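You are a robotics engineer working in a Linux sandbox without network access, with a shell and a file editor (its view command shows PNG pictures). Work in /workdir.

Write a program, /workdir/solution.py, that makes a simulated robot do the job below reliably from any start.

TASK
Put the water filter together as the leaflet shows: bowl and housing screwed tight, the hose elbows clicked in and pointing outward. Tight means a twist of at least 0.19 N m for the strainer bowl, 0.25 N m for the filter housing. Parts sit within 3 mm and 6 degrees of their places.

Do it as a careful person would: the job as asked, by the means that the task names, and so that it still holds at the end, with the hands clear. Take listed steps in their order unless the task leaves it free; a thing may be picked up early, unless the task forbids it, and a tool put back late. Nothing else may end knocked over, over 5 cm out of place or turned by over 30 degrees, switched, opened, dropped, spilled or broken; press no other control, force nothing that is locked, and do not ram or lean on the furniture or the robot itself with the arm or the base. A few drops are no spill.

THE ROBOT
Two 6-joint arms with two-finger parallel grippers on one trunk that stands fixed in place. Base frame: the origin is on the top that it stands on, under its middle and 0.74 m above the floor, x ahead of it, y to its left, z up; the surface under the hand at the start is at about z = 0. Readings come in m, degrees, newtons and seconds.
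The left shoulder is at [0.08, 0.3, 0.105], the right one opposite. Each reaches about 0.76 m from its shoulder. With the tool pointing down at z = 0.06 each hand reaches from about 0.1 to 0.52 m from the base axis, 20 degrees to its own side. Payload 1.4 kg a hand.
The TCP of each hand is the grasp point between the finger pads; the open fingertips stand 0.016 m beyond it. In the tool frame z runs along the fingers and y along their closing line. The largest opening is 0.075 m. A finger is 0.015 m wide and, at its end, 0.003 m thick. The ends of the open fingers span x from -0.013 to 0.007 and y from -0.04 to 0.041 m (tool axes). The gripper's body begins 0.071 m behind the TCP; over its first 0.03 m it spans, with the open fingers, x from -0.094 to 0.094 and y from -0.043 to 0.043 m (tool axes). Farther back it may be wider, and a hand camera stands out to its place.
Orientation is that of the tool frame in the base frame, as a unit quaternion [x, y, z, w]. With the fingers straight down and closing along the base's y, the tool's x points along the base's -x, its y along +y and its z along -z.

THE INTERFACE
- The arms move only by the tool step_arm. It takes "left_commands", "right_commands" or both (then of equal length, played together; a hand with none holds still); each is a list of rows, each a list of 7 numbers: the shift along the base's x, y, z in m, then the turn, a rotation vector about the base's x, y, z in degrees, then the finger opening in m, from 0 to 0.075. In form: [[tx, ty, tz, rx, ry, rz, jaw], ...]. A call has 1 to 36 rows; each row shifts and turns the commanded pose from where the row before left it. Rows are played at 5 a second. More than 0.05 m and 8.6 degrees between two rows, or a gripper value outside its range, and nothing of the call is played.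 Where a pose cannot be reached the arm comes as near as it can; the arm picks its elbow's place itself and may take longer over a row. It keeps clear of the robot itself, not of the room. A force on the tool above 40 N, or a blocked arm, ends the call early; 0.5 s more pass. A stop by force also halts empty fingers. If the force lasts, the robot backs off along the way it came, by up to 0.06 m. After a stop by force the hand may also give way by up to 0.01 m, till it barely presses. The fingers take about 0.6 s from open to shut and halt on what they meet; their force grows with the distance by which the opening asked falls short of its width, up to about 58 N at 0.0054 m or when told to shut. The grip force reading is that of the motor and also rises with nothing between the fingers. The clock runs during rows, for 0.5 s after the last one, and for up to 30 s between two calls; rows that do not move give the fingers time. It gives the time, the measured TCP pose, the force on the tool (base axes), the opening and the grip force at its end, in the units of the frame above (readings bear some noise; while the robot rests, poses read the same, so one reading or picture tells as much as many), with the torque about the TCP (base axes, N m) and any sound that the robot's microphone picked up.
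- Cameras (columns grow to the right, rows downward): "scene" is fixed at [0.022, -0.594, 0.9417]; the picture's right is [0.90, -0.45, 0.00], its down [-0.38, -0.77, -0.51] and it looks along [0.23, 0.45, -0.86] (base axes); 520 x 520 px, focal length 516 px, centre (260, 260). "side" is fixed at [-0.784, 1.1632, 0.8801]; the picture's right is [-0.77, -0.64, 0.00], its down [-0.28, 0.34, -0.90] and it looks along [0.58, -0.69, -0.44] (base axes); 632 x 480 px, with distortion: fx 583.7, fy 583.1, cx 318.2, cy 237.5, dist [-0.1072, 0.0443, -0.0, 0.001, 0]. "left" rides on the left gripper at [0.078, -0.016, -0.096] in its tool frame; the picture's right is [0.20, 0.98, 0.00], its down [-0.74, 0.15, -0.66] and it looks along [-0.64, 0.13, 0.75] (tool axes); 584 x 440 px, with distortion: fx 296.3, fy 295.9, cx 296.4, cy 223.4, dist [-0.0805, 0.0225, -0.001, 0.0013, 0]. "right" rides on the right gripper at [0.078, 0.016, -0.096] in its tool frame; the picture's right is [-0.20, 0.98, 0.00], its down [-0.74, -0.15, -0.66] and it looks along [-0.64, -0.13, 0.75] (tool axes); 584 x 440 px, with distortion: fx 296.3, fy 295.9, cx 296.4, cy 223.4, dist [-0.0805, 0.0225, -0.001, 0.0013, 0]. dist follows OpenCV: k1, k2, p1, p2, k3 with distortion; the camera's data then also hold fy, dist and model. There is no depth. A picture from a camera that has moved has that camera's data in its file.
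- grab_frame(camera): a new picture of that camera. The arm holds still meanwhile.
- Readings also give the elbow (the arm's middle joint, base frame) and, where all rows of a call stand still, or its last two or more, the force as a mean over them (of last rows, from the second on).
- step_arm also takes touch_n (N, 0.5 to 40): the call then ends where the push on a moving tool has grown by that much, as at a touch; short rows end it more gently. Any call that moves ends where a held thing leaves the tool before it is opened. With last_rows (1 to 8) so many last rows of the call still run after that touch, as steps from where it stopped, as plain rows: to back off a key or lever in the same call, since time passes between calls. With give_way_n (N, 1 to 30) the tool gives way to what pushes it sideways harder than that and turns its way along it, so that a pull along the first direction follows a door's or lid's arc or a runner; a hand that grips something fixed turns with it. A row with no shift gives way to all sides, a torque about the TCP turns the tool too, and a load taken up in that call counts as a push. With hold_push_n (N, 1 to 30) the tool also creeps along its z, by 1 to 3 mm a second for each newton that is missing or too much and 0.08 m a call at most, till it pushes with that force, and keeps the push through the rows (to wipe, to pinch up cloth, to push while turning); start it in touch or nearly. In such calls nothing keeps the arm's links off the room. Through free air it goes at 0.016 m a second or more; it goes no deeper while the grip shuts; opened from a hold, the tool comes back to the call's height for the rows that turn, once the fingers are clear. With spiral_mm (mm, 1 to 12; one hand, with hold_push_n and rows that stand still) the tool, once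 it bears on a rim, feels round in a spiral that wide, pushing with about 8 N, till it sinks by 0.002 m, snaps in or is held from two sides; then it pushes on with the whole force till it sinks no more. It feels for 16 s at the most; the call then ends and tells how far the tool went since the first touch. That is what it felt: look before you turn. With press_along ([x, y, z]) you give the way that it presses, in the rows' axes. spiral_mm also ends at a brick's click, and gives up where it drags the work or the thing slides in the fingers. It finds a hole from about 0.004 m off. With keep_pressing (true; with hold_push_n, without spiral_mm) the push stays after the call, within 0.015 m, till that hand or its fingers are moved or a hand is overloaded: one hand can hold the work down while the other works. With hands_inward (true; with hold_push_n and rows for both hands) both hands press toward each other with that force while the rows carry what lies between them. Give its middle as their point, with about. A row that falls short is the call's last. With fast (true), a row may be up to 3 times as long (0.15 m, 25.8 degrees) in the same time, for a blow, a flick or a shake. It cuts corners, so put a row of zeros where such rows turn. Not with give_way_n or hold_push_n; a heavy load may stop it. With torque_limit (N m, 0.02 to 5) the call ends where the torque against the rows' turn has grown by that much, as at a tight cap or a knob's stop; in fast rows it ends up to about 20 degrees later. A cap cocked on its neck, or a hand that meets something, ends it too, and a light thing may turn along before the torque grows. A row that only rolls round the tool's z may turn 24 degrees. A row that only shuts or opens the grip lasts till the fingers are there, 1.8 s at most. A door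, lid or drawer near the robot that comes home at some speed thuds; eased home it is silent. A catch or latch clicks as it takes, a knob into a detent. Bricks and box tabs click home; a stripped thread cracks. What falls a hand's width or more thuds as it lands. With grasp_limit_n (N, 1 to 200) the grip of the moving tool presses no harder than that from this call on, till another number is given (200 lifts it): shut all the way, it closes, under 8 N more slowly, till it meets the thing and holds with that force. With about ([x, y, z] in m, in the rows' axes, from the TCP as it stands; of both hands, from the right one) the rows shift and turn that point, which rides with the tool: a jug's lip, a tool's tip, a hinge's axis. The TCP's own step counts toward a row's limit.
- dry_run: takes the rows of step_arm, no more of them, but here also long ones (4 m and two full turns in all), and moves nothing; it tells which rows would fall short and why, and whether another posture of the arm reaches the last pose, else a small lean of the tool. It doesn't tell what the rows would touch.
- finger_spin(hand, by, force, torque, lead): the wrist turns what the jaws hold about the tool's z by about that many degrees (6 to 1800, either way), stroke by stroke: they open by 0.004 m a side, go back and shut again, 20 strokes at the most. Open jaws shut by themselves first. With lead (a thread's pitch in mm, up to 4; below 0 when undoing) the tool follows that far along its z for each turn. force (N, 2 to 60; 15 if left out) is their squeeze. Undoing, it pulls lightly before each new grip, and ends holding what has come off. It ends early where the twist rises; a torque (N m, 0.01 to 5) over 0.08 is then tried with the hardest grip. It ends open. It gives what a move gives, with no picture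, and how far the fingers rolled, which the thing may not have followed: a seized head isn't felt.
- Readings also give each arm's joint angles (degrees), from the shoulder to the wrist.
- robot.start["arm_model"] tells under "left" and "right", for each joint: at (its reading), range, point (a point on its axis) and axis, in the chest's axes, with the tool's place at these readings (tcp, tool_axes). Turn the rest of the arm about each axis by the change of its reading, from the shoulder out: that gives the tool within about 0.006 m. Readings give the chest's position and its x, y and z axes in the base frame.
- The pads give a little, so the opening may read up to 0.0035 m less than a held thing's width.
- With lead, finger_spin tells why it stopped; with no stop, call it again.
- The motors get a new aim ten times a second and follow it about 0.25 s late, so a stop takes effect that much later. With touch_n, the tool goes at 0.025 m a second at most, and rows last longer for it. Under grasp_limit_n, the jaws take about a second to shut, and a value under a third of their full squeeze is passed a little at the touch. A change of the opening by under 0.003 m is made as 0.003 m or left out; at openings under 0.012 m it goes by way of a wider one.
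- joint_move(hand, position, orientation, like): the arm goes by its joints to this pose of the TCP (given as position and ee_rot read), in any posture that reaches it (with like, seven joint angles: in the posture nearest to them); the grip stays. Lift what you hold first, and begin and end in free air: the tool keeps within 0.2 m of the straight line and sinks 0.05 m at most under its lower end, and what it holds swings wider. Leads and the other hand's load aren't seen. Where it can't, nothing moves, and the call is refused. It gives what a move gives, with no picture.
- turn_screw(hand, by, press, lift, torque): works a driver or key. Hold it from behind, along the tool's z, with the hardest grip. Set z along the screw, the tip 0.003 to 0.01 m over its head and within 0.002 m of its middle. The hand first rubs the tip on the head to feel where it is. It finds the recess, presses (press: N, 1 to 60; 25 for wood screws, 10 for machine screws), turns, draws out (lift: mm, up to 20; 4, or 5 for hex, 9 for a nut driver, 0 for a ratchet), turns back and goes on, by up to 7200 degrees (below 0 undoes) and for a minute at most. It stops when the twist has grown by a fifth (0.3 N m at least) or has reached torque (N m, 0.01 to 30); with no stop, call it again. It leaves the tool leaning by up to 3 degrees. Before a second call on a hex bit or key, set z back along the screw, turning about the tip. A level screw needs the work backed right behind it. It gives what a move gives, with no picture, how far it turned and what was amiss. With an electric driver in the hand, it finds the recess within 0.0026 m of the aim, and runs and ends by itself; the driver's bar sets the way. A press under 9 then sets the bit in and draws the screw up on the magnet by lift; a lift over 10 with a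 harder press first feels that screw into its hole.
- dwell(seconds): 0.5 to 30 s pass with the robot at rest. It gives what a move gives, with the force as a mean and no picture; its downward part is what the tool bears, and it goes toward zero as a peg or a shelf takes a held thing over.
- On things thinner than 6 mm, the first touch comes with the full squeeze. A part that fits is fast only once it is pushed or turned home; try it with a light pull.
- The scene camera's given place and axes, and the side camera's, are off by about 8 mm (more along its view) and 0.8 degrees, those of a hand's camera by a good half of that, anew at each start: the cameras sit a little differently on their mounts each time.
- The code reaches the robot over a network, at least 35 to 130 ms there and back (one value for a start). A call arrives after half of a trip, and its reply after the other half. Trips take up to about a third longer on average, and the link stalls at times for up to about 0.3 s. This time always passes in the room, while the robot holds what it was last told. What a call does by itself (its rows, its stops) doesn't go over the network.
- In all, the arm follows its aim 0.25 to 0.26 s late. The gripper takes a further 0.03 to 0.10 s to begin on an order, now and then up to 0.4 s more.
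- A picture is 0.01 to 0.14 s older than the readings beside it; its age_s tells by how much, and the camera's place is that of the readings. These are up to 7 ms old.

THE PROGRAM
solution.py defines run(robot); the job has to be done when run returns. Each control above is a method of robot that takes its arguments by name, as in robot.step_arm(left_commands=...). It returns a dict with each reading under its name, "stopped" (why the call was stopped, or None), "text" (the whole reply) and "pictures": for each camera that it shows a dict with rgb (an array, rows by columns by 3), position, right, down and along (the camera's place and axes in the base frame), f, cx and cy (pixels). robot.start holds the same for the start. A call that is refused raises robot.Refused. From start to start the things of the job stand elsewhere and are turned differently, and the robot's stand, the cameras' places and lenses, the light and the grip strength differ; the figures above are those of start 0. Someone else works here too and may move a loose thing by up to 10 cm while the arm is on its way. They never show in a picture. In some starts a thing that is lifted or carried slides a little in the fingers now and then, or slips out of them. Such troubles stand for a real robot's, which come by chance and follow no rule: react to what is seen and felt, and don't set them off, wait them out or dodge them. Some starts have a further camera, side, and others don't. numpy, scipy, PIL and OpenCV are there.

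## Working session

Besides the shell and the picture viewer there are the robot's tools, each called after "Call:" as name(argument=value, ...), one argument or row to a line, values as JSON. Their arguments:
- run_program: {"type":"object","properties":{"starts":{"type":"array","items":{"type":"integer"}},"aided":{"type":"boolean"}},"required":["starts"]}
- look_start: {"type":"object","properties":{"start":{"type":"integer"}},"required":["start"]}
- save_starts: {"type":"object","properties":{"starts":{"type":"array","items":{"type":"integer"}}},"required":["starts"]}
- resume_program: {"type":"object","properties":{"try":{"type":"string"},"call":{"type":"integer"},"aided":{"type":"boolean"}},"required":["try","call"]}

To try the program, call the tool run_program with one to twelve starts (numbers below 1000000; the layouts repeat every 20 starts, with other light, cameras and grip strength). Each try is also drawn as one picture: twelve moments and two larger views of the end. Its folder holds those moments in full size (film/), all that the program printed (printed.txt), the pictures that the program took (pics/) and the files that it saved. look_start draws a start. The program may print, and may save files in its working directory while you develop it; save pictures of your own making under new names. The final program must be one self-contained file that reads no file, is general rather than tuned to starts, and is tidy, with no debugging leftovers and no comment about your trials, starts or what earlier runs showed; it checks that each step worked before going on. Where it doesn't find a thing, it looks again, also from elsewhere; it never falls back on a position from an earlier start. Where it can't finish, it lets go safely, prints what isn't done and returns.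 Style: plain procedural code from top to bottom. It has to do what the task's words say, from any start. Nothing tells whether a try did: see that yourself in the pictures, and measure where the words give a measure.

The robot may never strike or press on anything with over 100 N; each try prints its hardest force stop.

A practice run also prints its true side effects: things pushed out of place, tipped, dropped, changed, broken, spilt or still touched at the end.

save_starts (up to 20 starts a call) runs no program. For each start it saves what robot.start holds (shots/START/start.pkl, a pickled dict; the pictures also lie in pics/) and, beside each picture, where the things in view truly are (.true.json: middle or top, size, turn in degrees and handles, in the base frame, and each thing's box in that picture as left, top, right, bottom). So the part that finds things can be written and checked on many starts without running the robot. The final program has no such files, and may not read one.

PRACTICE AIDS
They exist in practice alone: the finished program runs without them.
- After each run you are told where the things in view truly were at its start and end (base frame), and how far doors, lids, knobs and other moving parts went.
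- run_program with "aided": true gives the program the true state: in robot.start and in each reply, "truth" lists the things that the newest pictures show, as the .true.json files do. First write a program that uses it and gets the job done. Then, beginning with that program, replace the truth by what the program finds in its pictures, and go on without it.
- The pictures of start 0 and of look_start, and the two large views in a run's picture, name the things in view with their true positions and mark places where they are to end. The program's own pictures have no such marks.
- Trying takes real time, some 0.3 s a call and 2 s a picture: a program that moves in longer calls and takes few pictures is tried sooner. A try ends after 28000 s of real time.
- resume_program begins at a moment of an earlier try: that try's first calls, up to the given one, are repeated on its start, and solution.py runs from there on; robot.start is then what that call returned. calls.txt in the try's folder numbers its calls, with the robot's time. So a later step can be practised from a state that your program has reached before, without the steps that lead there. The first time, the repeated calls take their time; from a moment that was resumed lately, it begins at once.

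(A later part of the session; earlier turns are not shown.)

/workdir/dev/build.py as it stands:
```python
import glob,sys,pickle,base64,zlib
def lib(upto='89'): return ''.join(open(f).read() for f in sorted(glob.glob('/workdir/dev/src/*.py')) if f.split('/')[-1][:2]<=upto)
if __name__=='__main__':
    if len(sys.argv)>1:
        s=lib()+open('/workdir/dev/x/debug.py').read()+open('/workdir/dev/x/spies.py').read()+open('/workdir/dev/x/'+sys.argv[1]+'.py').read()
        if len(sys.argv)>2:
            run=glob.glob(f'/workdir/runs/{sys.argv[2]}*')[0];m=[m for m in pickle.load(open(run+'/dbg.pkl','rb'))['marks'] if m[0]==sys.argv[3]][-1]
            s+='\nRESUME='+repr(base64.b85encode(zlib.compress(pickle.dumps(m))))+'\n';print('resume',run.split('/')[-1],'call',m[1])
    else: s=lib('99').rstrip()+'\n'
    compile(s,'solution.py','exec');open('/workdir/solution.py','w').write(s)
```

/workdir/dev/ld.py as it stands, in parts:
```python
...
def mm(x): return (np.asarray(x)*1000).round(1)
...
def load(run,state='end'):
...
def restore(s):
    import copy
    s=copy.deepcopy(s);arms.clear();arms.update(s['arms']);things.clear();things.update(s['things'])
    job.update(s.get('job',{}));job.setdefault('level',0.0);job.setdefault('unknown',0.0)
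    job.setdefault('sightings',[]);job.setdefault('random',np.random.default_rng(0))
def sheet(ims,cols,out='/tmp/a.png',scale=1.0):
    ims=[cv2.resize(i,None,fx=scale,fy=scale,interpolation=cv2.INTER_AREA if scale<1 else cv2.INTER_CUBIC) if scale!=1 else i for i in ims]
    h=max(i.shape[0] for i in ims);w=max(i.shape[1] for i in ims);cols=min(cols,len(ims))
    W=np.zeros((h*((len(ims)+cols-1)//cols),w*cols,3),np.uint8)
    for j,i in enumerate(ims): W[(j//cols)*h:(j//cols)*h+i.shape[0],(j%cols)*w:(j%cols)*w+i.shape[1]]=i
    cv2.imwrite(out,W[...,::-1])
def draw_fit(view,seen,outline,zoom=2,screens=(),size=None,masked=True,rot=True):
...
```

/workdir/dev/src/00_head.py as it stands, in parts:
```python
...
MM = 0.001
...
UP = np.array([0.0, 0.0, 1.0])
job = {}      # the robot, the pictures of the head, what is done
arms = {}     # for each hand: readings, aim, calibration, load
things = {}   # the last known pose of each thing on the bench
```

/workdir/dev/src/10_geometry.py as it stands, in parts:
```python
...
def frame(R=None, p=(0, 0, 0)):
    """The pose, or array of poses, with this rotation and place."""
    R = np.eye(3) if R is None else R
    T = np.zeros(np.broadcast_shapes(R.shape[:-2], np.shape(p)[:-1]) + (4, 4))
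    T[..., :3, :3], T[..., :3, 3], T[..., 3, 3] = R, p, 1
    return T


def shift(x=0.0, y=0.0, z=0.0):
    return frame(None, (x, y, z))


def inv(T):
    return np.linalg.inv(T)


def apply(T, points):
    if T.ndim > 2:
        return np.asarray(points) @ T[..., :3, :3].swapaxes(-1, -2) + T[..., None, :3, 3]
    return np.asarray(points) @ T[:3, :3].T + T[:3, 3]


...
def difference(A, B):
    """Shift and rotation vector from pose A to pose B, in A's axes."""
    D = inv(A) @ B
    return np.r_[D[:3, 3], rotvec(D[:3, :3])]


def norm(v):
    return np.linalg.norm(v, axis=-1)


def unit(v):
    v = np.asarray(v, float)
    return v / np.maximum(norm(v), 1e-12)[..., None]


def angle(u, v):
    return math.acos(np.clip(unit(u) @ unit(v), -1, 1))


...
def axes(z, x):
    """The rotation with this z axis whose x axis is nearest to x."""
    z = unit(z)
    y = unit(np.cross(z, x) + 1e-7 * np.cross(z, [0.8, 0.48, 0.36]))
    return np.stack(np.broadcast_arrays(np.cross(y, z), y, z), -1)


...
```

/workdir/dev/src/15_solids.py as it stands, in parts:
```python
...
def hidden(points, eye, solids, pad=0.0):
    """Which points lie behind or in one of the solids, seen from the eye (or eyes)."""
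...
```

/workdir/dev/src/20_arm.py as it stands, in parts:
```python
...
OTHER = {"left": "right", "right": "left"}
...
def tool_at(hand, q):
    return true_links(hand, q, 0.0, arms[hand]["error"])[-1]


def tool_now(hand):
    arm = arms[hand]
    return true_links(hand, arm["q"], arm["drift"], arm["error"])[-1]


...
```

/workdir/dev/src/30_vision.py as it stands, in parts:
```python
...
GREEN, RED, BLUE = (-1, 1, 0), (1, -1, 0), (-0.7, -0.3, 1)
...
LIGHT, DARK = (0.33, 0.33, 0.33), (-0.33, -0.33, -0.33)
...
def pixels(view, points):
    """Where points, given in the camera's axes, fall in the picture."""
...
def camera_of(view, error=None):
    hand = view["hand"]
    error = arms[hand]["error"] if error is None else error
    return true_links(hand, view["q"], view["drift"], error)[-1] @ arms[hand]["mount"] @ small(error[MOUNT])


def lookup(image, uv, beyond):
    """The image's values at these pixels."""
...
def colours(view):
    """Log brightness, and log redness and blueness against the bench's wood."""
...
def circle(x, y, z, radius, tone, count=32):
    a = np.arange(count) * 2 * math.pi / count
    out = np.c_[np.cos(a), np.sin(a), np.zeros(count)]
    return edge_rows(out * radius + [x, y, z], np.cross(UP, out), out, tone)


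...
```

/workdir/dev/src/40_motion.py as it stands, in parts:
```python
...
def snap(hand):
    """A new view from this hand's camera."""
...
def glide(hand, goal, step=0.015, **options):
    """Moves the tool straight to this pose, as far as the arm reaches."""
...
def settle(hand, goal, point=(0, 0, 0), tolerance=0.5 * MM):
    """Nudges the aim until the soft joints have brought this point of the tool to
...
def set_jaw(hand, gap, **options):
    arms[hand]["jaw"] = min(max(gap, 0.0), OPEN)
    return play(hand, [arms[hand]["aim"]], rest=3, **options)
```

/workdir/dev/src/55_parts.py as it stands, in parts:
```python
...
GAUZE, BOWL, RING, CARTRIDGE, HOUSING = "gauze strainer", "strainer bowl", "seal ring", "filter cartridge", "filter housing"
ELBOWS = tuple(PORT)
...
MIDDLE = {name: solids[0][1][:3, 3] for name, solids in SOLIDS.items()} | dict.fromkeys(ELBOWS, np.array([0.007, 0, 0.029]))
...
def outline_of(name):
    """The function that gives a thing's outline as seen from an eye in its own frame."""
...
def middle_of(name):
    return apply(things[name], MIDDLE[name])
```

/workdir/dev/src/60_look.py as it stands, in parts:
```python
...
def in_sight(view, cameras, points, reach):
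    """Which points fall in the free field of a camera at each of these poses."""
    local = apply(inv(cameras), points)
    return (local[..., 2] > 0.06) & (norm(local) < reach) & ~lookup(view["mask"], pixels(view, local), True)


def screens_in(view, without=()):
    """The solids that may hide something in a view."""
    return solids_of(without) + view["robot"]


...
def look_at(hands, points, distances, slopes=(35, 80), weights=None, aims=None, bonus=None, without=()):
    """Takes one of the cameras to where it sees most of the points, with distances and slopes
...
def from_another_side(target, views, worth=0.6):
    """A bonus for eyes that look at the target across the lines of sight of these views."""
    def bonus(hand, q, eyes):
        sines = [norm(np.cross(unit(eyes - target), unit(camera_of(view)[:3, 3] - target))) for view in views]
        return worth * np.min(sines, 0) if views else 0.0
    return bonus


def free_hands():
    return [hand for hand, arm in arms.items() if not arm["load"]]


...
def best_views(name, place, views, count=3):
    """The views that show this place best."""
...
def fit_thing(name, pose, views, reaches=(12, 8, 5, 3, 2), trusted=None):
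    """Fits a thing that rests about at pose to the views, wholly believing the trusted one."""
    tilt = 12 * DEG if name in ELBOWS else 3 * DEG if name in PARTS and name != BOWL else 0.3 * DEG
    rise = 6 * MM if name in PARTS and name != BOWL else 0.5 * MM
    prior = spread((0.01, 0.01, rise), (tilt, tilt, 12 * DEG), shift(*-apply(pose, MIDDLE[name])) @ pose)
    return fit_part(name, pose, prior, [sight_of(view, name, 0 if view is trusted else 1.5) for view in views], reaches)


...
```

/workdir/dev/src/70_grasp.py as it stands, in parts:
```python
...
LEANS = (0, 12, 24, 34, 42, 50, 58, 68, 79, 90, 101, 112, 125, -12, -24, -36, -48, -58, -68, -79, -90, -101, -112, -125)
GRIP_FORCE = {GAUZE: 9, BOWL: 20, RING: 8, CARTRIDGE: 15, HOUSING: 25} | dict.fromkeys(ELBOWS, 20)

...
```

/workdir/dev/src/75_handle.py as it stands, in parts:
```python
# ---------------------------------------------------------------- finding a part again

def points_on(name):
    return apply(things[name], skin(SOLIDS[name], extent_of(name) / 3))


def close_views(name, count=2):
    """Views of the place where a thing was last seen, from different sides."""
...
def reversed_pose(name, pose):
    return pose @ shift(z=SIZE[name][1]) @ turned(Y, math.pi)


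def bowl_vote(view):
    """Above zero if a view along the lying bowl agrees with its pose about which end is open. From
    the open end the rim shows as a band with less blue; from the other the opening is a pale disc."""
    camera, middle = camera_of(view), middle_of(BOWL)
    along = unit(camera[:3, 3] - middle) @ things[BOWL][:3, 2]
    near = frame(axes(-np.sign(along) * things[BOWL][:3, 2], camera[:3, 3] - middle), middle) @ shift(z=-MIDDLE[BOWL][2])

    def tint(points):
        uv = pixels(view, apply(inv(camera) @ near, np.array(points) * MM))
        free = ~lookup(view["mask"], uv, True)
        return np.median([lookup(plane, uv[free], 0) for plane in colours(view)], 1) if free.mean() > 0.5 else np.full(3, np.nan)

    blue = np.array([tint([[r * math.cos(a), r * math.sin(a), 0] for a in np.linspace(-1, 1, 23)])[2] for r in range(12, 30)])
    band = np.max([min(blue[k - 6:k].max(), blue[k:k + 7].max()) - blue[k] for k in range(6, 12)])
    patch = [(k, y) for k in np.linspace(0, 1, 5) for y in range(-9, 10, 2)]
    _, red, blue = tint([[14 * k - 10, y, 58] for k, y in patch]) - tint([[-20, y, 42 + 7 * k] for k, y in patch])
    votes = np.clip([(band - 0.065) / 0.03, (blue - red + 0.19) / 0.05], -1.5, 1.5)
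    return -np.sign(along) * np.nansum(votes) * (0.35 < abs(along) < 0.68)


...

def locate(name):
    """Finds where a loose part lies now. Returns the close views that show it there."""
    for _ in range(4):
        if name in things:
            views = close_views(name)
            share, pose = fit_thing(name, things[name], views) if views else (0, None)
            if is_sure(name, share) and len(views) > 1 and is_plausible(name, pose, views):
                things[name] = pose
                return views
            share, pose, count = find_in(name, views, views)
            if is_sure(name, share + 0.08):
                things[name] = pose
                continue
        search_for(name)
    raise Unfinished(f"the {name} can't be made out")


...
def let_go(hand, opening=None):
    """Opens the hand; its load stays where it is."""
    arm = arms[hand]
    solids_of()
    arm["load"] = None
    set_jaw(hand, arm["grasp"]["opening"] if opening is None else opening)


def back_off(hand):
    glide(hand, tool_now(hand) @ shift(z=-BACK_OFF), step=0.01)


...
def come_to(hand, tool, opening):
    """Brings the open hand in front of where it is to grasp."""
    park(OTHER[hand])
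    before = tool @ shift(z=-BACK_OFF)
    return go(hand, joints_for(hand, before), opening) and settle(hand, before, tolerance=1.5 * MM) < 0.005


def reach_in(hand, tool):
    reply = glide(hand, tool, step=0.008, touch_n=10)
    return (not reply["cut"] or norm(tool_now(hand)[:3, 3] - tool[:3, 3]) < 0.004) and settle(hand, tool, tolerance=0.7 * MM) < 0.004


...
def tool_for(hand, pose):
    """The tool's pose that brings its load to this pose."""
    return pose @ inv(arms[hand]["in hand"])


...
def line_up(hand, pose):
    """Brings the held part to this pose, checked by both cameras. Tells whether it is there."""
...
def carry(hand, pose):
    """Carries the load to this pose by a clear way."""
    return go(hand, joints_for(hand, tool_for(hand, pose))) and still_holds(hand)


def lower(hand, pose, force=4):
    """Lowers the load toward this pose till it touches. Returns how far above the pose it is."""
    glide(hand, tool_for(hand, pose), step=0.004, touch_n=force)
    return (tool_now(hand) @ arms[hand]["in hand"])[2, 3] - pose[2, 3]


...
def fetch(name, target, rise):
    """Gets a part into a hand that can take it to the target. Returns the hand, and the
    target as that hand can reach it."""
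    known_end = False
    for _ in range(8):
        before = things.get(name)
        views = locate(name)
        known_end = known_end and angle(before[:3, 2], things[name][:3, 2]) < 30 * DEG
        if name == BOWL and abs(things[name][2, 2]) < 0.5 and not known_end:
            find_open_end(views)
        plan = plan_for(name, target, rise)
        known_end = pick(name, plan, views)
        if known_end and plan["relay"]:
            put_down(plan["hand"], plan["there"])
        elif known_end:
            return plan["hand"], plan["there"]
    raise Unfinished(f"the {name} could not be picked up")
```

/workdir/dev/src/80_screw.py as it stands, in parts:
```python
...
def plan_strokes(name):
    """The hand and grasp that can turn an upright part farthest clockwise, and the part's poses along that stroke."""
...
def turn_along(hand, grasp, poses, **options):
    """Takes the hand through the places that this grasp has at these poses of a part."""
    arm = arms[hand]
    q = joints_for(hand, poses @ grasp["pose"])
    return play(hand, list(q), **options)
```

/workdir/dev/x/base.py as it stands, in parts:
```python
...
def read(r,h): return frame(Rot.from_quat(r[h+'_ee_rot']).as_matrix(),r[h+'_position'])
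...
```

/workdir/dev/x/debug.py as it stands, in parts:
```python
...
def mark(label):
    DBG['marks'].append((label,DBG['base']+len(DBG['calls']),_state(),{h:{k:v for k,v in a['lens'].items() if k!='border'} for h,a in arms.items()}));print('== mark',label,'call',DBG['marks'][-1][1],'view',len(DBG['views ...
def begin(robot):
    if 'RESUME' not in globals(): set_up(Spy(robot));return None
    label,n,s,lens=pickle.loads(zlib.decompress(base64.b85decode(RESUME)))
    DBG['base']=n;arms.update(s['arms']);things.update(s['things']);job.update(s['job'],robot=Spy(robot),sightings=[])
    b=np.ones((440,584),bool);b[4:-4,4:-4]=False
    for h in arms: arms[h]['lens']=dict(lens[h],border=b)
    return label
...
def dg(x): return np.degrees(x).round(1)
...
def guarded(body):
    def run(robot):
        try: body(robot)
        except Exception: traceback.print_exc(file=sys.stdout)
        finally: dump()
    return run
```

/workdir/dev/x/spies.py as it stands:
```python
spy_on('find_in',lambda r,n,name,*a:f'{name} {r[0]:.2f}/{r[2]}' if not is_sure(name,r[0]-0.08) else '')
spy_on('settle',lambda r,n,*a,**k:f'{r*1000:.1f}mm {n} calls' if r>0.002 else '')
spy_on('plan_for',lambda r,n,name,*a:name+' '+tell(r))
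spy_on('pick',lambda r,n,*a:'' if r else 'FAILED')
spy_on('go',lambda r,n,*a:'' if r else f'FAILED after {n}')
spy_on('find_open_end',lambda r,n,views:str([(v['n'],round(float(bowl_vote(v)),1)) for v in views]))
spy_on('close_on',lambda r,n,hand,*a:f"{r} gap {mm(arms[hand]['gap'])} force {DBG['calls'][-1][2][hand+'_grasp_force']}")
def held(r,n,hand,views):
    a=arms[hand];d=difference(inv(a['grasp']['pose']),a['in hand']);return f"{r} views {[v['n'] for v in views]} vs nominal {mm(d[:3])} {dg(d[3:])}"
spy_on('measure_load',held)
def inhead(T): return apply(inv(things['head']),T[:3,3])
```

View /tmp/a.png

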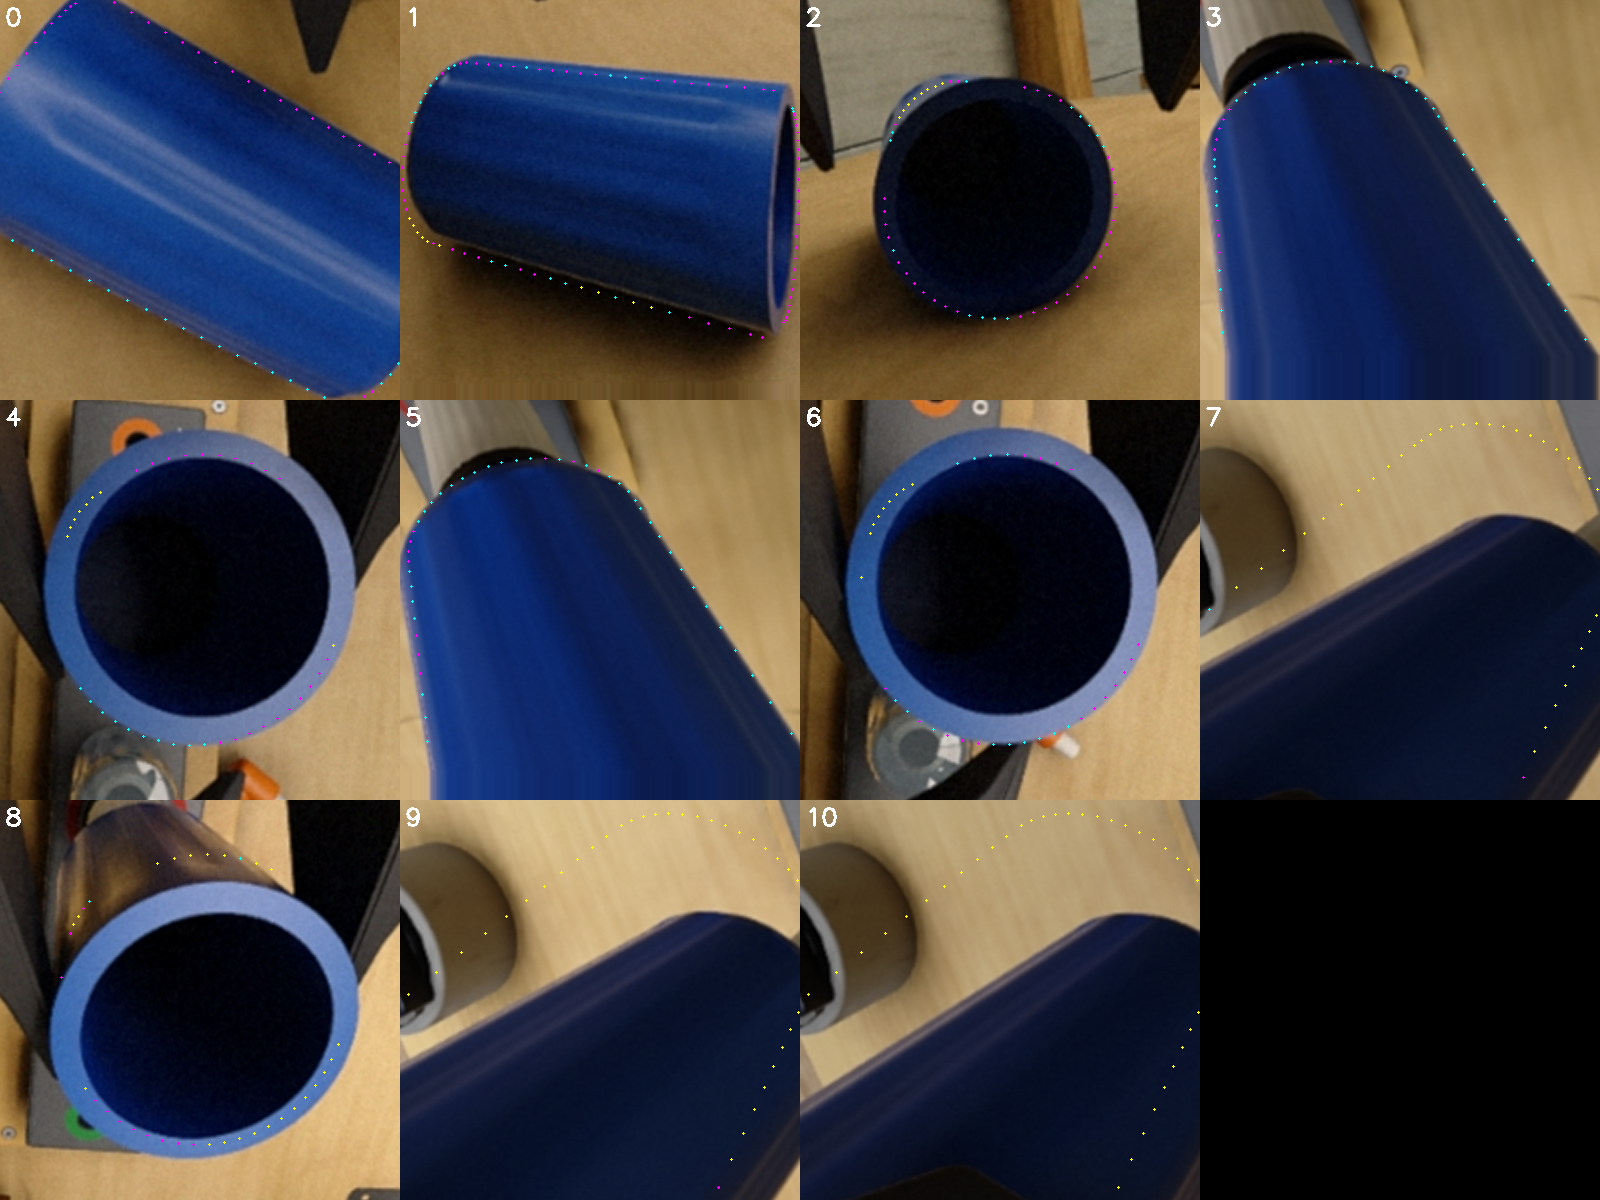

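```bash
cd /workdir/dev; cat t10.py; cat > t25.py <<'E'
from ld import *
ims=[]
for run in ('016','010_start0','010_start1','009_start3'):
    D,V=load(run)
    if run=='016': V=V[:3];restore(V[0]['state'])
    if HOUSING not in things: print(run,'none');continue
    p=things[HOUSING]
    for v in V: v['robot']=v.get('robot',[])
    vs=best_views(HOUSING,middle_of(HOUSING),V,3)
    for P in (p,reversed_pose(HOUSING,p)):
        sh,Q=fit_thing(HOUSING,P,vs)
        print(run,round(sh,2),Q[:3,2].round(2),mm(apply(Q,MIDDLE[HOUSING])),[ (v['n'],round(float(unit(camera_of(v)[:3,3]-middle_of(HOUSING))@Q[:3,2]),2)) for v in vs])
        ims+=[draw_fit(v,inv(camera_of(v))@Q,outline_of(HOUSING),1,size=(260,260)) for v in vs]
sheet(ims,6)
E
python3 t25.py && echo ok
```

```text
exec(open('/workdir/dev/gfit.py').read())
import time,re
for run in sys.argv[1:]:
    st=int(run.split('start')[1]);D,V=load(run);L=[]
    for n in list(things):
        if n!='head': del things[n]
    V=V[:int(os.environ.get('N',999))]
    for name in (LEAFLET,HOUSING,RING,REST,BLOCK)+ELBOWS+(CARTRIDGE,GAUZE,BOWL):
        t=time.time();sh,pose,n=find_in(name,V,V)
        if pose is not None and is_sure(name,sh): things[name]=pose
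        L.append(f"{name[-7:]} {sh:.2f}/{n} {np.rint(off_truth(st,name,pose)*1000).astype(int) if pose is not None else None} {time.time()-t:.0f}s")
    print(st,len(V),' | '.join(L))
016 0.69 [-0.73  0.68  0.  ] [ 497.8 -274.8   25.6] [(0, 0.15), (1, 0.36), (2, 0.98)]
016 0.92 [ 0.73 -0.69  0.  ] [ 498.7 -274.2   27.6] [(0, -0.15), (1, -0.36), (2, -0.98)]
010_start0 0.96 [-0.73  0.68  0.01] [ 498.7 -273.    24.8] [(31, 0.58), (22, 0.51), (20, 0.84)]
010_start0 0.93 [ 0.72 -0.69  0.  ] [ 498.9 -274.5   27. ] [(31, -0.57), (22, -0.5), (20, -0.84)]
010_start1 0.96 [-0.51 -0.86 -0.  ] [ 430.  -272.8   26.7] [(22, 0.3), (11, -0.21), (6, -0.7)]
010_start1 0.92 [0.51 0.86 0.  ] [ 431.6 -271.1   25.6] [(22, -0.3), (11, 0.22), (6, 0.7)]
009_start3 0.96 [ 1.    0.07 -0.01] [ 481.8 -192.8   24.8] [(58, -0.66), (75, -0.59), (78, -0.3)]
009_start3 0.9 [-1.   -0.07  0.03] [ 480.9 -193.1   21.4] [(58, 0.68), (75, 0.61), (78, 0.32)]
ok
```

View /tmp/a.png

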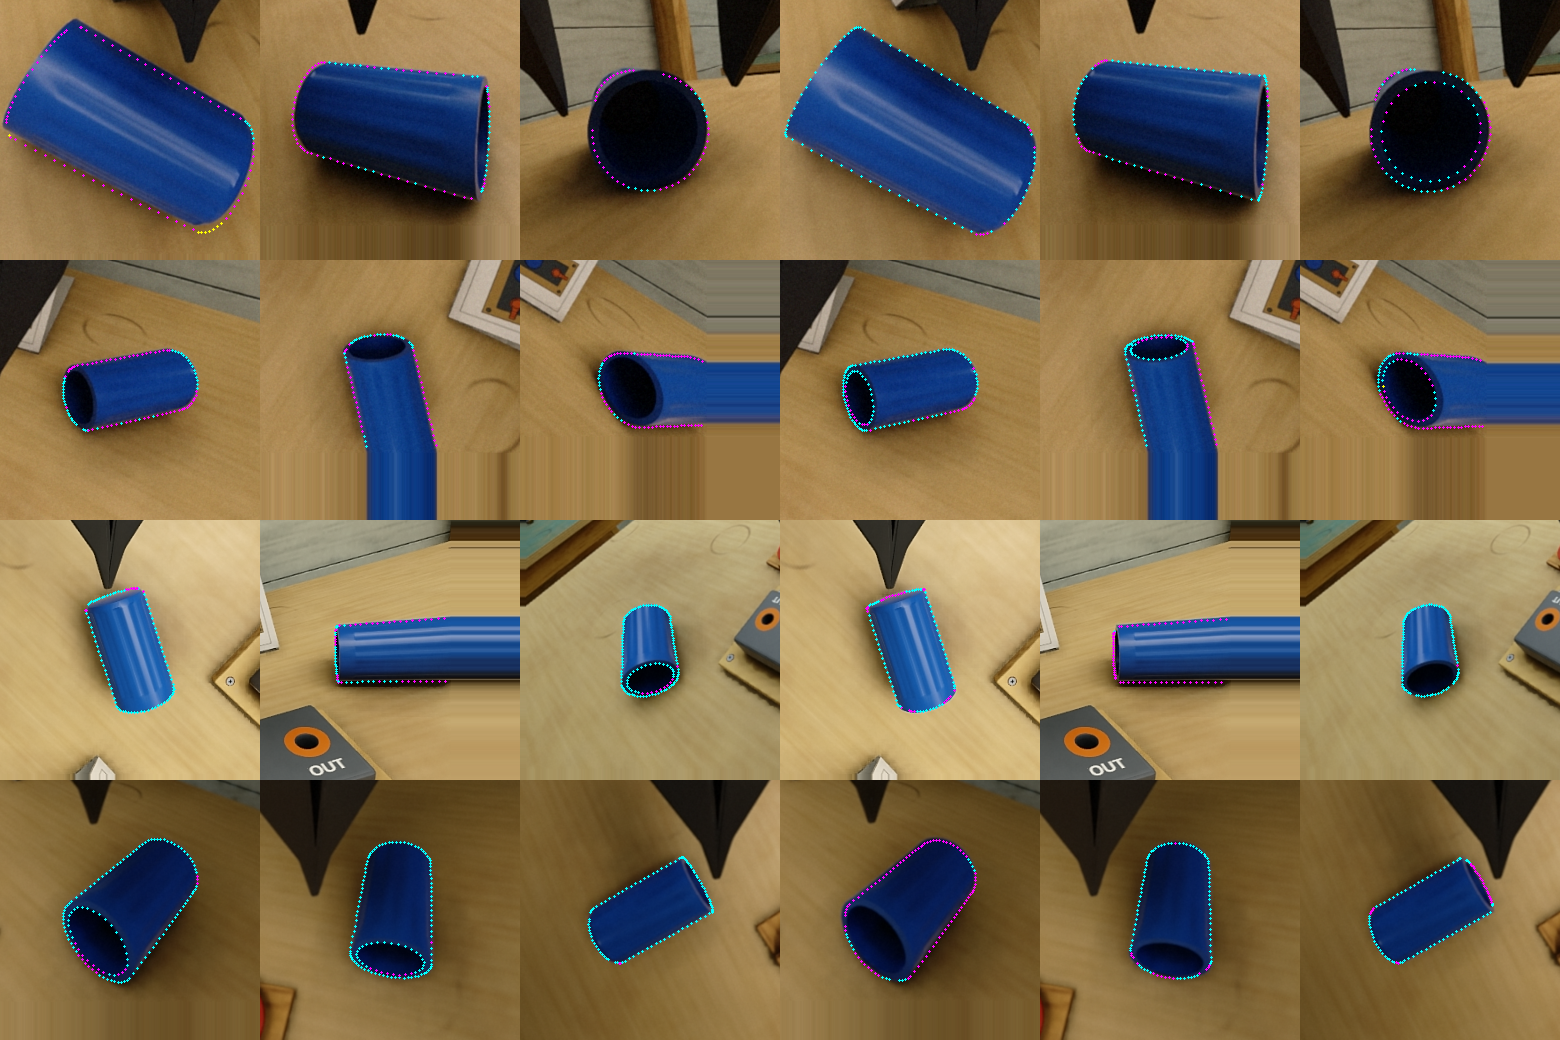

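```bash
cd /workdir/dev; cat > t25.py <<'E'
from ld import *
for run,rev in (('016',1),('010_start0',1),('010_start1',0),('009_start3',0)):
    D,V=load(run)
    if run=='016': V=V[:3];restore(V[0]['state'])
    p=things[HOUSING];p=reversed_pose(HOUSING,p) if rev else p
    things[HOUSING]=fit_thing(HOUSING,p,best_views(HOUSING,middle_of(HOUSING),V,3))[1]
    for view in V:
        camera, middle = camera_of(view), middle_of(HOUSING)
        along = unit(camera[:3, 3] - middle) @ things[HOUSING][:3, 2]
        near = frame(axes(-np.sign(along) * things[HOUSING][:3, 2], camera[:3, 3] - middle), middle) @ shift(z=-MIDDLE[HOUSING][2])
        if not in_sight(view,camera,near[:3,3][None],0.4)[0] or hidden(near[:3,3][None],camera[:3,3],screens_in(view,(HOUSING,)))[0]: continue
        face=-unit(camera[:3,3]-near[:3,3])@near[:3,2]
        if face<0.1: continue
        L=[]
        for r in (26,20,12):
            uv=pixels(view,apply(inv(camera)@near,circle(0,0,0,r*MM,DARK)[:,:3]))
            L.append(np.log(lookup(view['rgb'][...,2].astype(float),uv,np.nan)+8))
        print(run,view['n'],'open' if along<0 else 'CLOSED',round(face,2),round(norm(camera[:3,3]-middle),2),np.nanmedian(L[0]-L[1]).round(2),np.nanmedian(L[0]-L[2]).round(2))
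E
python3 t25.py 2>/dev/null; python3 - <<'E'
import json,glob
for s in range(20):
    T={(t['name'],tuple(t['centre'])) for f in glob.glob(f'/workdir/shots/{s}/pics/*.true.json') for t in json.load(open(f))['things']}
    print(s,{n[:9]+n[-3:]:c[2] for n,c in sorted(T) if n in('filter housing','strainer bowl','filter cartridge','gauze strainer','seal ring')})
E
```

```text
016 2 open 0.96 0.19 0.7 1.06
010_start0 2 open 0.83 0.41 1.24 1.39
010_start0 11 open 0.82 0.4 1.03 1.26
010_start0 20 open 0.8 0.38 1.18 1.37
010_start0 22 open 0.38 0.32 0.61 0.43
010_start0 31 open 0.45 0.3 0.83 0.9
010_start1 6 open 0.63 0.42 1.01 1.27
010_start1 22 CLOSED 0.14 0.29 -0.04 -0.04
010_start1 26 CLOSED 0.12 0.3 -0.04 -0.03
010_start1 29 CLOSED 0.61 0.36 -0.21 -0.25
009_start3 26 open 0.26 0.29 0.3 0.42
009_start3 30 open 0.45 0.33 0.05 0.19
009_start3 36 open 0.81 0.43 0.82 1.44
009_start3 58 open 0.52 0.24 0.59 0.58
009_start3 63 open 0.12 0.27 0.02 0.07
009_start3 68 open 0.45 0.35 -0.02 -0.28
009_start3 70 open 0.15 0.29 0.11 0.1
009_start3 75 open 0.45 0.25 0.5 0.53
009_start3 78 open 0.14 0.29 0.19 0.25
0 {'filter cadge': 0.04, 'filter hoing': 0.029, 'gauze strner': 0.02, 'seal ringing': 0.02, 'strainer owl': 0.024}
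1 {'filter cadge': 0.04, 'filter hoing': 0.029, 'gauze strner': 0.02, 'seal ringing': 0.02, 'strainer owl': 0.024}
2 {'filter cadge': 0.04, 'filter hoing': 0.029, 'gauze strner': 0.02, 'seal ringing': 0.02, 'strainer owl': 0.024}
3 {'filter cadge': 0.04, 'filter hoing': 0.029, 'gauze strner': 0.02, 'seal ringing': 0.02, 'strainer owl': 0.024}
4 {'filter cadge': 0.04, 'filter hoing': 0.029, 'gauze strner': 0.02, 'seal ringing': 0.02, 'strainer owl': 0.024}
5 {'filter cadge': 0.04, 'filter hoing': 0.029, 'gauze strner': 0.02, 'seal ringing': 0.02, 'strainer owl': 0.024}
6 {'filter cadge': 0.04, 'filter hoing': 0.029, 'gauze strner': 0.02, 'seal ringing': 0.02, 'strainer owl': 0.024}
7 {'filter cadge': 0.04, 'filter hoing': 0.029, 'gauze strner': 0.02, 'seal ringing': 0.02, 'strainer owl': 0.024}
8 {'filter cadge': 0.04, 'filter hoing': 0.029, 'gauze strner': 0.02, 'seal ringing': 0.02, 'strainer owl': 0.024}
9 {'filter cadge': 0.04, 'filter hoing': 0.029, 'gauze strner': 0.02, 'seal ringing': 0.02, 'strainer owl': 0.024}
10 {'filter cadge': 0.04, 'filter hoing': 0.029, 'gauze strner': 0.02, 'seal ringing': 0.02, 'strainer owl': 0.024}
11 {'filter cadge': 0.04, 'filter hoing': 0.029, 'gauze strner': 0.02, 'seal ringing': 0.02, 'strainer owl': 0.024}
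12 {'filter cadge': 0.04, 'filter hoing': 0.029, 'gauze strner': 0.02, 'seal ringing': 0.02, 'strainer owl': 0.024}
13 {'filter cadge': 0.04, 'filter hoing': 0.029, 'gauze strner': 0.02, 'seal ringing': 0.02, 'strainer owl': 0.024}
14 {'filter cadge': 0.04, 'filter hoing': 0.029, 'gauze strner': 0.02, 'seal ringing': 0.02, 'strainer owl': 0.024}
15 {'filter cadge': 0.04, 'filter hoing': 0.029, 'gauze strner': 0.02, 'seal ringing': 0.02, 'strainer owl': 0.024}
16 {'filter cadge': 0.04, 'filter hoing': 0.029, 'gauze strner': 0.02, 'seal ringing': 0.02, 'strainer owl': 0.024}
17 {'filter cadge': 0.04, 'filter hoing': 0.029, 'gauze strner': 0.02, 'seal ringing': 0.02, 'strainer owl': 0.024}
18 {'filter cadge': 0.04, 'filter hoing': 0.029, 'gauze strner': 0.02, 'seal ringing': 0.02, 'strainer owl': 0.024}
19 {'filter cadge': 0.04, 'filter hoing': 0.029, 'gauze strner': 0.02, 'seal ringing': 0.02, 'strainer owl': 0.024}
```

```bash
cd /workdir/dev; cat t14.py t15.py t16.py; cat ../shots/0/pics/000_scene.true.json | head -c 1800
```

```text
exec(open('/workdir/dev/gfit.py').read())
import time
SEAT={GAUZE:(-0.048,0.054,0.022),BOWL:(-0.048,0.044,0.062),RING:(0.045,0.042,0.034),CARTRIDGE:(0.045,0.058,0.022),HOUSING:(0.045,0.05,0.1),ELBOWS[0]:(-0.124,0.034,0.02),ELBOWS[1]:(0.124,0.034,0.02)}
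def scene(run):
    f=f'/tmp/scene_{run}.pkl'
    if not os.path.exists(f):
        D,V=load(run);V=V[:38]
        for n in list(things):
            if n!='head': del things[n]
        for name in (LEAFLET,HOUSING,RING,REST,BLOCK)+ELBOWS+(CARTRIDGE,GAUZE,BOWL):
            sh,pose,n=find_in(name,V,V);things[name]=pose
        pickle.dump(dict(arms=arms,things=things),open(f,'wb'))
    restore(pickle.load(open(f,'rb')));job['unknown']=0
if __name__=='__main__':
  for run in sys.argv[1:]:
    scene(run)
    for name in PARTS:
        x,z,rise=SEAT[name];target=things['head']@shift(x,0,z)
        if name in (BOWL,RING)+ELBOWS:
            print(name,things[name][:3,2].round(2),things[name][:3,0].round(2),mm(apply(things[name],skin(SOLIDS[name],0.003))[:,2].min()))
            for h in arms:
                print(h[0],'pick ',''.join(str(min(9,int(np.ceil(e*9)))) for e,_ in holds(h,name,things[name],0.04)))
                print(h[0],'place',''.join(str(min(9,int(np.ceil(e*9)))) for e,_ in holds(h,name,target,rise,True)))
        things[name]=target
__name__='x'
exec(open('/workdir/dev/t14.py').read())
def tell(p):
    g=p['grasp'];return f"{p['hand']} merit {p['merit']:.2f} lean {np.degrees(angle(g['pose'][:3,2],-UP))*np.sign(g['pose'][2,0]):.0f} w{g['width']*1000:.0f}"+(f" RELAY to {p['there'][:3,3].round(2)} z{p['there'][:3,2].round(1)}" if p['relay'] else '')
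for run in sys.argv[1:]:
    scene(run)
    for name in PARTS:
        x,z,rise=SEAT[name];target=things['head']@shift(x,0,z);t=time.time()
        for _ in range(3):
            try: p=plan_for(name,target,rise)
            except Unfinished as e: print(e);break
            print(f'{name:18}',middle_of(name).round(2),tell(p),round(time.time()-t,1),'s')
            if not p['relay']: break
            things[name]=p['there']
        things[name]=target
__name__='x'
exec(open('/workdir/dev/t14.py').read())
def why(hand,name,pose,rise=0.04):
    job['level']=min(lowest_of(name,pose),0.002)
    for g in grasps_of(name):
      for P in turns_of(name,pose):
        T=P@g['pose']
        if abs(T[2,1])>0.42 or T[2,2]>0: continue
        st=np.array([T,T@shift(z=-BACK_OFF),shift(z=rise)@T]);q=joints_for(hand,st);m=joint_margin(q)
        low=apply(T,hand_corners(hand,g['opening']))[:,2].min()-job['level']
        s=f"lean {np.degrees(angle(g['pose'][:3,2],-UP))*np.sign(g['pose'][2,0]):.0f} w{g['width']*1000:.0f} margin {dg(m)} q{dg(q[0])} low {mm(low)}"
        if m.min()>0:
            for n in list(things)+['fixed']:
                if n==name: continue
                r=clearance(hand,q,g['opening'],placed(things[n],SOLIDS[n]) if n!='fixed' else fixed_solids()).min()
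                if r<0.012: s+=f' {n} {mm(r)}'
        print(s)
{"time_s": 0.0, "things": [{"name": "gauze strainer", "centre": [0.287, 0.211, 0.02], "size": [0.026, 0.026, 0.04], "yaw": -105.0, "tilt": 0, "foot_top_z": [0.0, 0.04], "box": [193, 147, 206, 167]}, {"name": "seal ring", "centre": [0.271, -0.29, 0.02], "size": [0.057, 0.057, 0.004], "yaw": 65.0, "tilt": 0, "foot_top_z": [0.018, 0.022], "box": [281, 324, 311, 353]}, {"name": "filter cartridge", "centre": [0.287, -0.459, 0.04], "size": [0.038, 0.038, 0.08], "yaw": 159.0, "tilt": 0, "foot_top_z": [0.0, 0.08], "box": [338, 394, 367, 429]}, {"name": "strainer bowl", "centre": [0.162, 0.207, 0.024], "size": [0.048, 0.048, 0.058], "yaw": 65.0, "tilt": 90, "foot_top_z": [0.0, 0.048], "box": [134, 159, 164, 191]}, {"name": "filter housing", "centre": [0.502, -0.279, 0.029], "size": [0.057, 0.057, 0.098], "yaw": -43.0, "tilt": 90, "foot_top_z": [0.0, 0.057], "box": [367, 271, 422, 303]}, {"name": "hose elbow", "centre": [0.26, 0.431, 0.008], "size": [0.048, 0.021, 0.047], "yaw": 85.0, "tilt": 90, "foot_top_z": [-0.005, 0.022], "box": [145, 95, 166, 112]}, {"name": "hose elbow", "centre": [0.219, 0.08, 0.014], "size": [0.048, 0.021, 0.047], "yaw": 53.0, "tilt": 90, "foot_top_z": [-0.002, 0.03], "box": [183, 199, 205, 220]}, {"name": "elbow block", "centre": [0.375, 0.29, 0.013], "size": [0.14, 0.06, 0.026], "yaw": -90.0, "tilt": 0, "foot_top_z": [0.0, 0.026], "box": [198, 100, 243, 152]}, {"name": "seal rest", "centre": [0.271, -0.29, 0.009], "size": [0.08, 0.07, 0.018], "yaw": -115.0, "tilt": 0, "foot_top_z": [0.0, 0.018], "box": [276, 322, 315, 362]}, {"name": "filter leaflet", "centre": [0.591, 0.039, 0.133], "size": [0.42, 0.193, 0.265], "yaw": -82.0, "tilt": 0, "foot_top_z": [0.0, 0.265], "box": [264, 14, 470, 203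]}]}
```

```bash
cd /workdir/dev; cat > ed.py <<'E'
def sub(f,a,b):
    f='/workdir/dev/'+f;s=open(f).read();assert s.count(a)==1,(f,a,s.count(a));open(f,'w').write(s.replace(a,b))
def cut(f,a,b,new):
    """replace from the start of a up to the start of b (or the end)"""
    f='/workdir/dev/'+f;s=open(f).read();assert s.count(a)==1,(f,a,s.count(a));i=s.index(a);j=s.index(b,i+1) if b else len(s);open(f,'w').write(s[:i]+new+s[j:])
E
python3 - <<'E'
from ed import *
f='src/75_handle.py'
cut(f,'def bowl_vote(view):','def locate(name):','''def end_vote(name, view):
    """Above zero if a view along the bowl or the housing agrees with its pose about which end is open.
    The housing's bore is darker than its rim. From the clear bowl's open end the rim shows as a
    band with less blue; from its other end the opening is a pale disc."""
    camera, middle = camera_of(view), middle_of(name)
    along = unit(camera[:3, 3] - middle) @ things[name][:3, 2]
    near = frame(axes(-np.sign(along) * things[name][:3, 2], camera[:3, 3] - middle), middle) @ shift(z=-MIDDLE[name][2])

    def tint(points):
        uv = pixels(view, apply(inv(camera) @ near, np.array(points) * MM))
        free = ~lookup(view["mask"], uv, True)
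        return np.median([lookup(plane, uv[free], 0) for plane in colours(view)], 1) if free.mean() > 0.5 else np.full(3, np.nan)

    if name == HOUSING:
        light, _, blue = tint(circle(0, 0, 0, 26, BLUE)[:, :3]) - tint(circle(0, 0, 0, 16, BLUE)[:, :3])
        votes = np.clip([(light + blue - 0.22) / 0.1], -3, 3)
    else:
        blue = np.array([tint([[r * math.cos(a), r * math.sin(a), 0] for a in np.linspace(-1, 1, 23)])[2] for r in range(12, 30)])
        band = np.max([min(blue[k - 6:k].max(), blue[k:k + 7].max()) - blue[k] for k in range(6, 12)])
        patch = [(k, y) for k in np.linspace(0, 1, 5) for y in range(-9, 10, 2)]
        _, red, blue = tint([[14 * k - 10, y, 58] for k, y in patch]) - tint([[-20, y, 42 + 7 * k] for k, y in patch])
        votes = np.clip([(band - 0.065) / 0.03, (blue - red + 0.19) / 0.05], -1.5, 1.5)
    return -np.sign(along) * np.nansum(votes) * (abs(abs(along) - END_ON[name]) < 0.17)


def find_open_end(name, views):
    """Turns a hollow part's pose the right way round. Adds the views that it takes."""
    def bonus(hand, q, eyes):
        return (from_another_side(middle_of(name), views, 0.3)(hand, q, eyes)
                - 2 * abs(abs(unit(eyes - middle_of(name)) @ things[name][:3, 2]) - END_ON[name]))

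    for attempt in range(5):
        view = look_at(free_hands(), points_on(name), (0.13, 0.2), (32, 70), bonus=bonus, without=(name,))
        views += [view] if view is not None else []
        things[name] = fit_thing(name, things[name], views, (5, 3, 2))[1]
        vote = sum(end_vote(name, view) for view in views)
        if attempt and abs(vote) > 3.5:
            break
    if vote < 0:
        things[name] = fit_thing(name, reversed_pose(name, things[name]), views, (5, 3, 2))[1]


''')
sub(f,'''# ---------------------------------------------------------------- finding a part again

''','''# ---------------------------------------------------------------- finding a part again

END_ON = {BOWL: 0.52, HOUSING: 0.83}   # cosine between a part's axis and the best line of sight to its ends


''')
sub(f,'''        if name == BOWL and abs(things[name][2, 2]) < 0.5 and not known_end:
            find_open_end(views)''','''        if name in END_ON and not known_end and (name == HOUSING or abs(things[name][2, 2]) < 0.5):
            find_open_end(name, views)''')
sub('src/70_grasp.py','BOWL: 20, RING: 8, CARTRIDGE: 15, HOUSING: 25} | dict.fromkeys(ELBOWS, 20)','BOWL: 35, RING: 8, CARTRIDGE: 15, HOUSING: 45} | dict.fromkeys(ELBOWS, 25)')
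sub('x/spies.py',"lambda r,n,views:str([(v['n'],round(float(bowl_vote(v)),1)) for v in views])","lambda r,n,name,views:str([(v['n'],round(float(end_vote(name,v)),1)) for v in views])")
E
cat > x/e12.py <<'E'
def body(robot):
    at=begin(robot);things[CARTRIDGE]=things['head']@shift(0.045,0,0.058)
    name=HOUSING;seat=things['head']@shift(0.045,0,0.05)
    hand,there=fetch(name,seat,0.1);mark('housing held')
    hover=shift(z=0.1)@there
    assert carry(hand,hover) and line_up(hand,hover);mark('housing high')
    hover=shift(z=0.018)@there
    assert not glide(hand,tool_for(hand,hover),step=0.005,touch_n=4)['cut'] and line_up(hand,hover);mark('housing over')
    print('lower',mm(lower(hand,shift(z=-0.003)@there)),arms[hand]['force']);snap(OTHER[hand])
    let_go(hand);snap(OTHER[hand]);print(mm(inhead(things[name])));things[name]=things['head']@shift(0.045,0,0.054);back_off(hand);mark('housing on')
    job['level']=0
    hand,grasp,poses=plan_strokes(name);arm=arms[hand];print(hand,len(poses),dg(angle(grasp['pose'][:3,2],-UP)))
    assert come_to(hand,poses[0]@grasp['pose'],grasp['opening']) and reach_in(hand,poses[0]@grasp['pose'])
    def state(r):
        P=tool_now(hand)@inv(grasp['pose']);d=difference(poses[0],P)
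        print('  pos',mm(inhead(P)-[0.045,0,0]),'rot',dg(d[3:]),'F',arm['force'],'T',arm['torque'],'gap',mm(arm['gap']),'lead',mm(tool_at(hand,arm['aim'])[:3,3]-tool_now(hand)[:3,3]))
    tight=0;force=12
    for k in range(24):
        set_jaw(hand,0.0,grasp_limit_n=force)
        down=np.array([shift(z=-0.002-0.001*i/len(poses))@P for i,P in enumerate(poses)])
        r=turn_along(hand,grasp,down);state(r)
        tight=arm['torque'][2]>0.4;force*=1.2 if arm['torque'][2]>0.15 else 1
        set_jaw(hand,grasp['opening'])
        turn_along(hand,grasp,poses[::-1]);settle(hand,poses[0]@grasp['pose'],tolerance=0.0012)
        if tight: break
    back_off(hand);things[name]=things['head']@shift(0.045,0,0.046);close_views(name);mark('housing tight')
run=guarded(body)
E
python3 build.py e12 015 'cartridge on'
```

```text
resume 015_start0 call 397
```

Call:
resume_program(
  try="015_start0",
  call=397,
)

```text
start 0: the program ran to its end; ended at 1286 s after 232 calls; force stops 0; side effects: none; picture: runs/017_start0/film.png
truly, at the start (base frame, m): gauze strainer middle [0.287, 0.211, 0.02], turned -105.0 degrees; seal ring middle [0.271, -0.29, 0.02], turned 65.0 degrees; filter cartridge middle [0.287, -0.459, 0.04], turned 159.0 degrees; strainer bowl middle [0.162, 0.207, 0.024], turned 65.0 degrees; filter housing middle [0.502, -0.279, 0.029], turned -43.0 degrees; hose elbow middle [0.26, 0.431, 0.008], turned 85.0 degrees; hose elbow middle [0.219, 0.08, 0.014], turned 53.0 degrees; elbow block middle [0.375, 0.29, 0.013], turned -90.0 degrees; seal rest middle [0.271, -0.29, 0.009], turned -115.0 degrees; filter leaflet middle [0.591, 0.039, 0.133], turned -82.0 degrees
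truly, at the end (base frame, m): gauze strainer middle [0.3, 0.047, 0.074], turned -135.0 degrees; seal ring middle [0.3, -0.045, 0.044], turned 19.0 degrees; filter cartridge middle [0.301, -0.045, 0.098], turned -123.0 degrees; strainer bowl middle [0.3, 0.048, 0.071], turned 128.0 degrees; filter housing middle [0.3, -0.045, 0.095], turned -71.0 degrees; hose elbow middle [0.26, 0.431, 0.008], turned 85.0 degrees; hose elbow middle [0.219, 0.08, 0.014], turned 53.0 degrees; elbow block middle [0.375, 0.29, 0.013], turned -90.0 degrees; filter leaflet middle [0.591, 0.039, 0.133], turned -82.0 degrees; seal rest middle [0.271, -0.29, 0.009], turned -115.0 degrees
0.5]
  measure_load True views [17, 16] vs nominal [-0.2  0.1  0.2] [-0.4 -1.  -0.5]
== mark housing high call 507 view 18
  measure_load True views [19, 18] vs nominal [-1.8  0.5 -0.8] [ 0.7  1.2 -0.5]
  measure_load True views [21, 20] vs nominal [-1.7  0.8 -0.8] [ 1.1  1.2 -0.5]
== mark housing over call 530 view 22
   [ 531 stop: stopped in row 7 (right hand): the force on the tool changed by as much as was asked; the   ]
lower 5.5 [0.6 0.6 1.2]
[46.   0.8 52.5]
== mark housing on call 535 view 24
right 16 16.0
  pos [ 0.   0.6 52.9] rot [ -0.1  -0.4 -89.4] F [0.16 0.79 1.78] T [-0.31  0.13  0.08] gap 56.6 lead [-0.1  0.4 -1.8]
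  pos [-0.1  1.3 52.9] rot [ -0.1  -0.6 -89.6] F [-0.72  0.24  1.16] T [-0.26 -0.01 -0.02] gap 56.6 lead [-0.7  0.4 -1.8]
  pos [-0.1  1.  52.4] rot [ -0.   -0.3 -89.4] F [-0.28 -0.61  0.88] T [-0.05  0.01  0.04] gap 56.8 lead [-0.7  0.2 -1.3]
  pos [-0.3  0.2 52.7] rot [ -0.   -0.3 -89.7] F [-1.01 -1.26  0.76] T [ 0.03 -0.02  0.  ] gap 56.6 lead [ 0.1 -0.  -1.7]
  pos [-0.6  1.4 52.9] rot [ -0.   -0.6 -89.6] F [-1.04 -1.29  0.71] T [ 0.03 -0.06  0.03] gap 56.6 lead [-0.8 -0.1 -1.8]
  pos [ 0.3  1.6 53. ] rot [ -0.2  -0.5 -89.5] F [-1.33  0.32  1.13] T [-0.32 -0.11 -0.02] gap 56.6 lead [-0.9  0.7 -1.9]
  pos [-0.2  2.  53.1] rot [ -0.3  -0.9 -89.4] F [-0.98 -0.69  0.29] T [ 0.01 -0.04 -0.03] gap 56.6 lead [-0.9  0.4 -2. ]
  pos [ 0.1 -0.1 53.3] rot [ -0.    0.  -89.9] F [-0.32 -0.82  0.84] T [ 0.17  0.02 -0.01] gap 56.6 lead [ 0.1  0.1 -2.3]
  pos [-0.5  1.  52.5] rot [ -0.2  -0.5 -89.6] F [0.75 0.06 2.02] T [-0.01  0.07  0.01] gap 56.6 lead [-0.4 -0.2 -1.5]
  pos [-0.5  0.7 52.4] rot [  0.   -0.4 -89.4] F [-0.04  0.89  1.42] T [-0.32  0.04  0.01] gap 56.5 lead [-0.3 -0.  -1.3]
  pos [-0.3 -0.4 52.9] rot [  0.1  -0.2 -89.7] F [-1.15 -0.41  0.62] T [-0.19  0.    0.  ] gap 56.5 lead [ 0.5 -0.  -1.9]
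  pos [-0.1  0.2 52.6] rot [ -0.   -0.5 -89.2] F [-0.25  1.    0.97] T [-0.27  0.03  0.03] gap 56.5 lead [ 0.3  0.4 -1.5]
  pos [ 0.3 -0.9 51.1] rot [ -0.    0.1 -87.7] F [0.88 0.26 0.96] T [-0.25  0.09  0.35] gap 56.5 lead [ 0.8  0.2 -0.1]
  pos [ 0.7 -1.2 51.9] rot [  0.    0.2 -87. ] F [-0.68 -0.76  0.28] T [-0.21  0.01  0.33] gap 56.5 lead [ 1.   0.7 -0.9]
  pos [ 0.9 -2.6 51.4] rot [  0.2   0.6 -87. ] F [-0.29 -1.26  0.19] T [-0.24  0.11  0.39] gap 56.3 lead [ 1.8  0.6 -0.4]
  pos [ 0.5  0.6 51.3] rot [ -0.4   0.1 -85.9] F [ 0.58 -2.17  0.26] T [0.37 0.03 0.62] gap 56.2 lead [-0.3  0.2 -0.2]
== mark housing tight call 629 view 26
```

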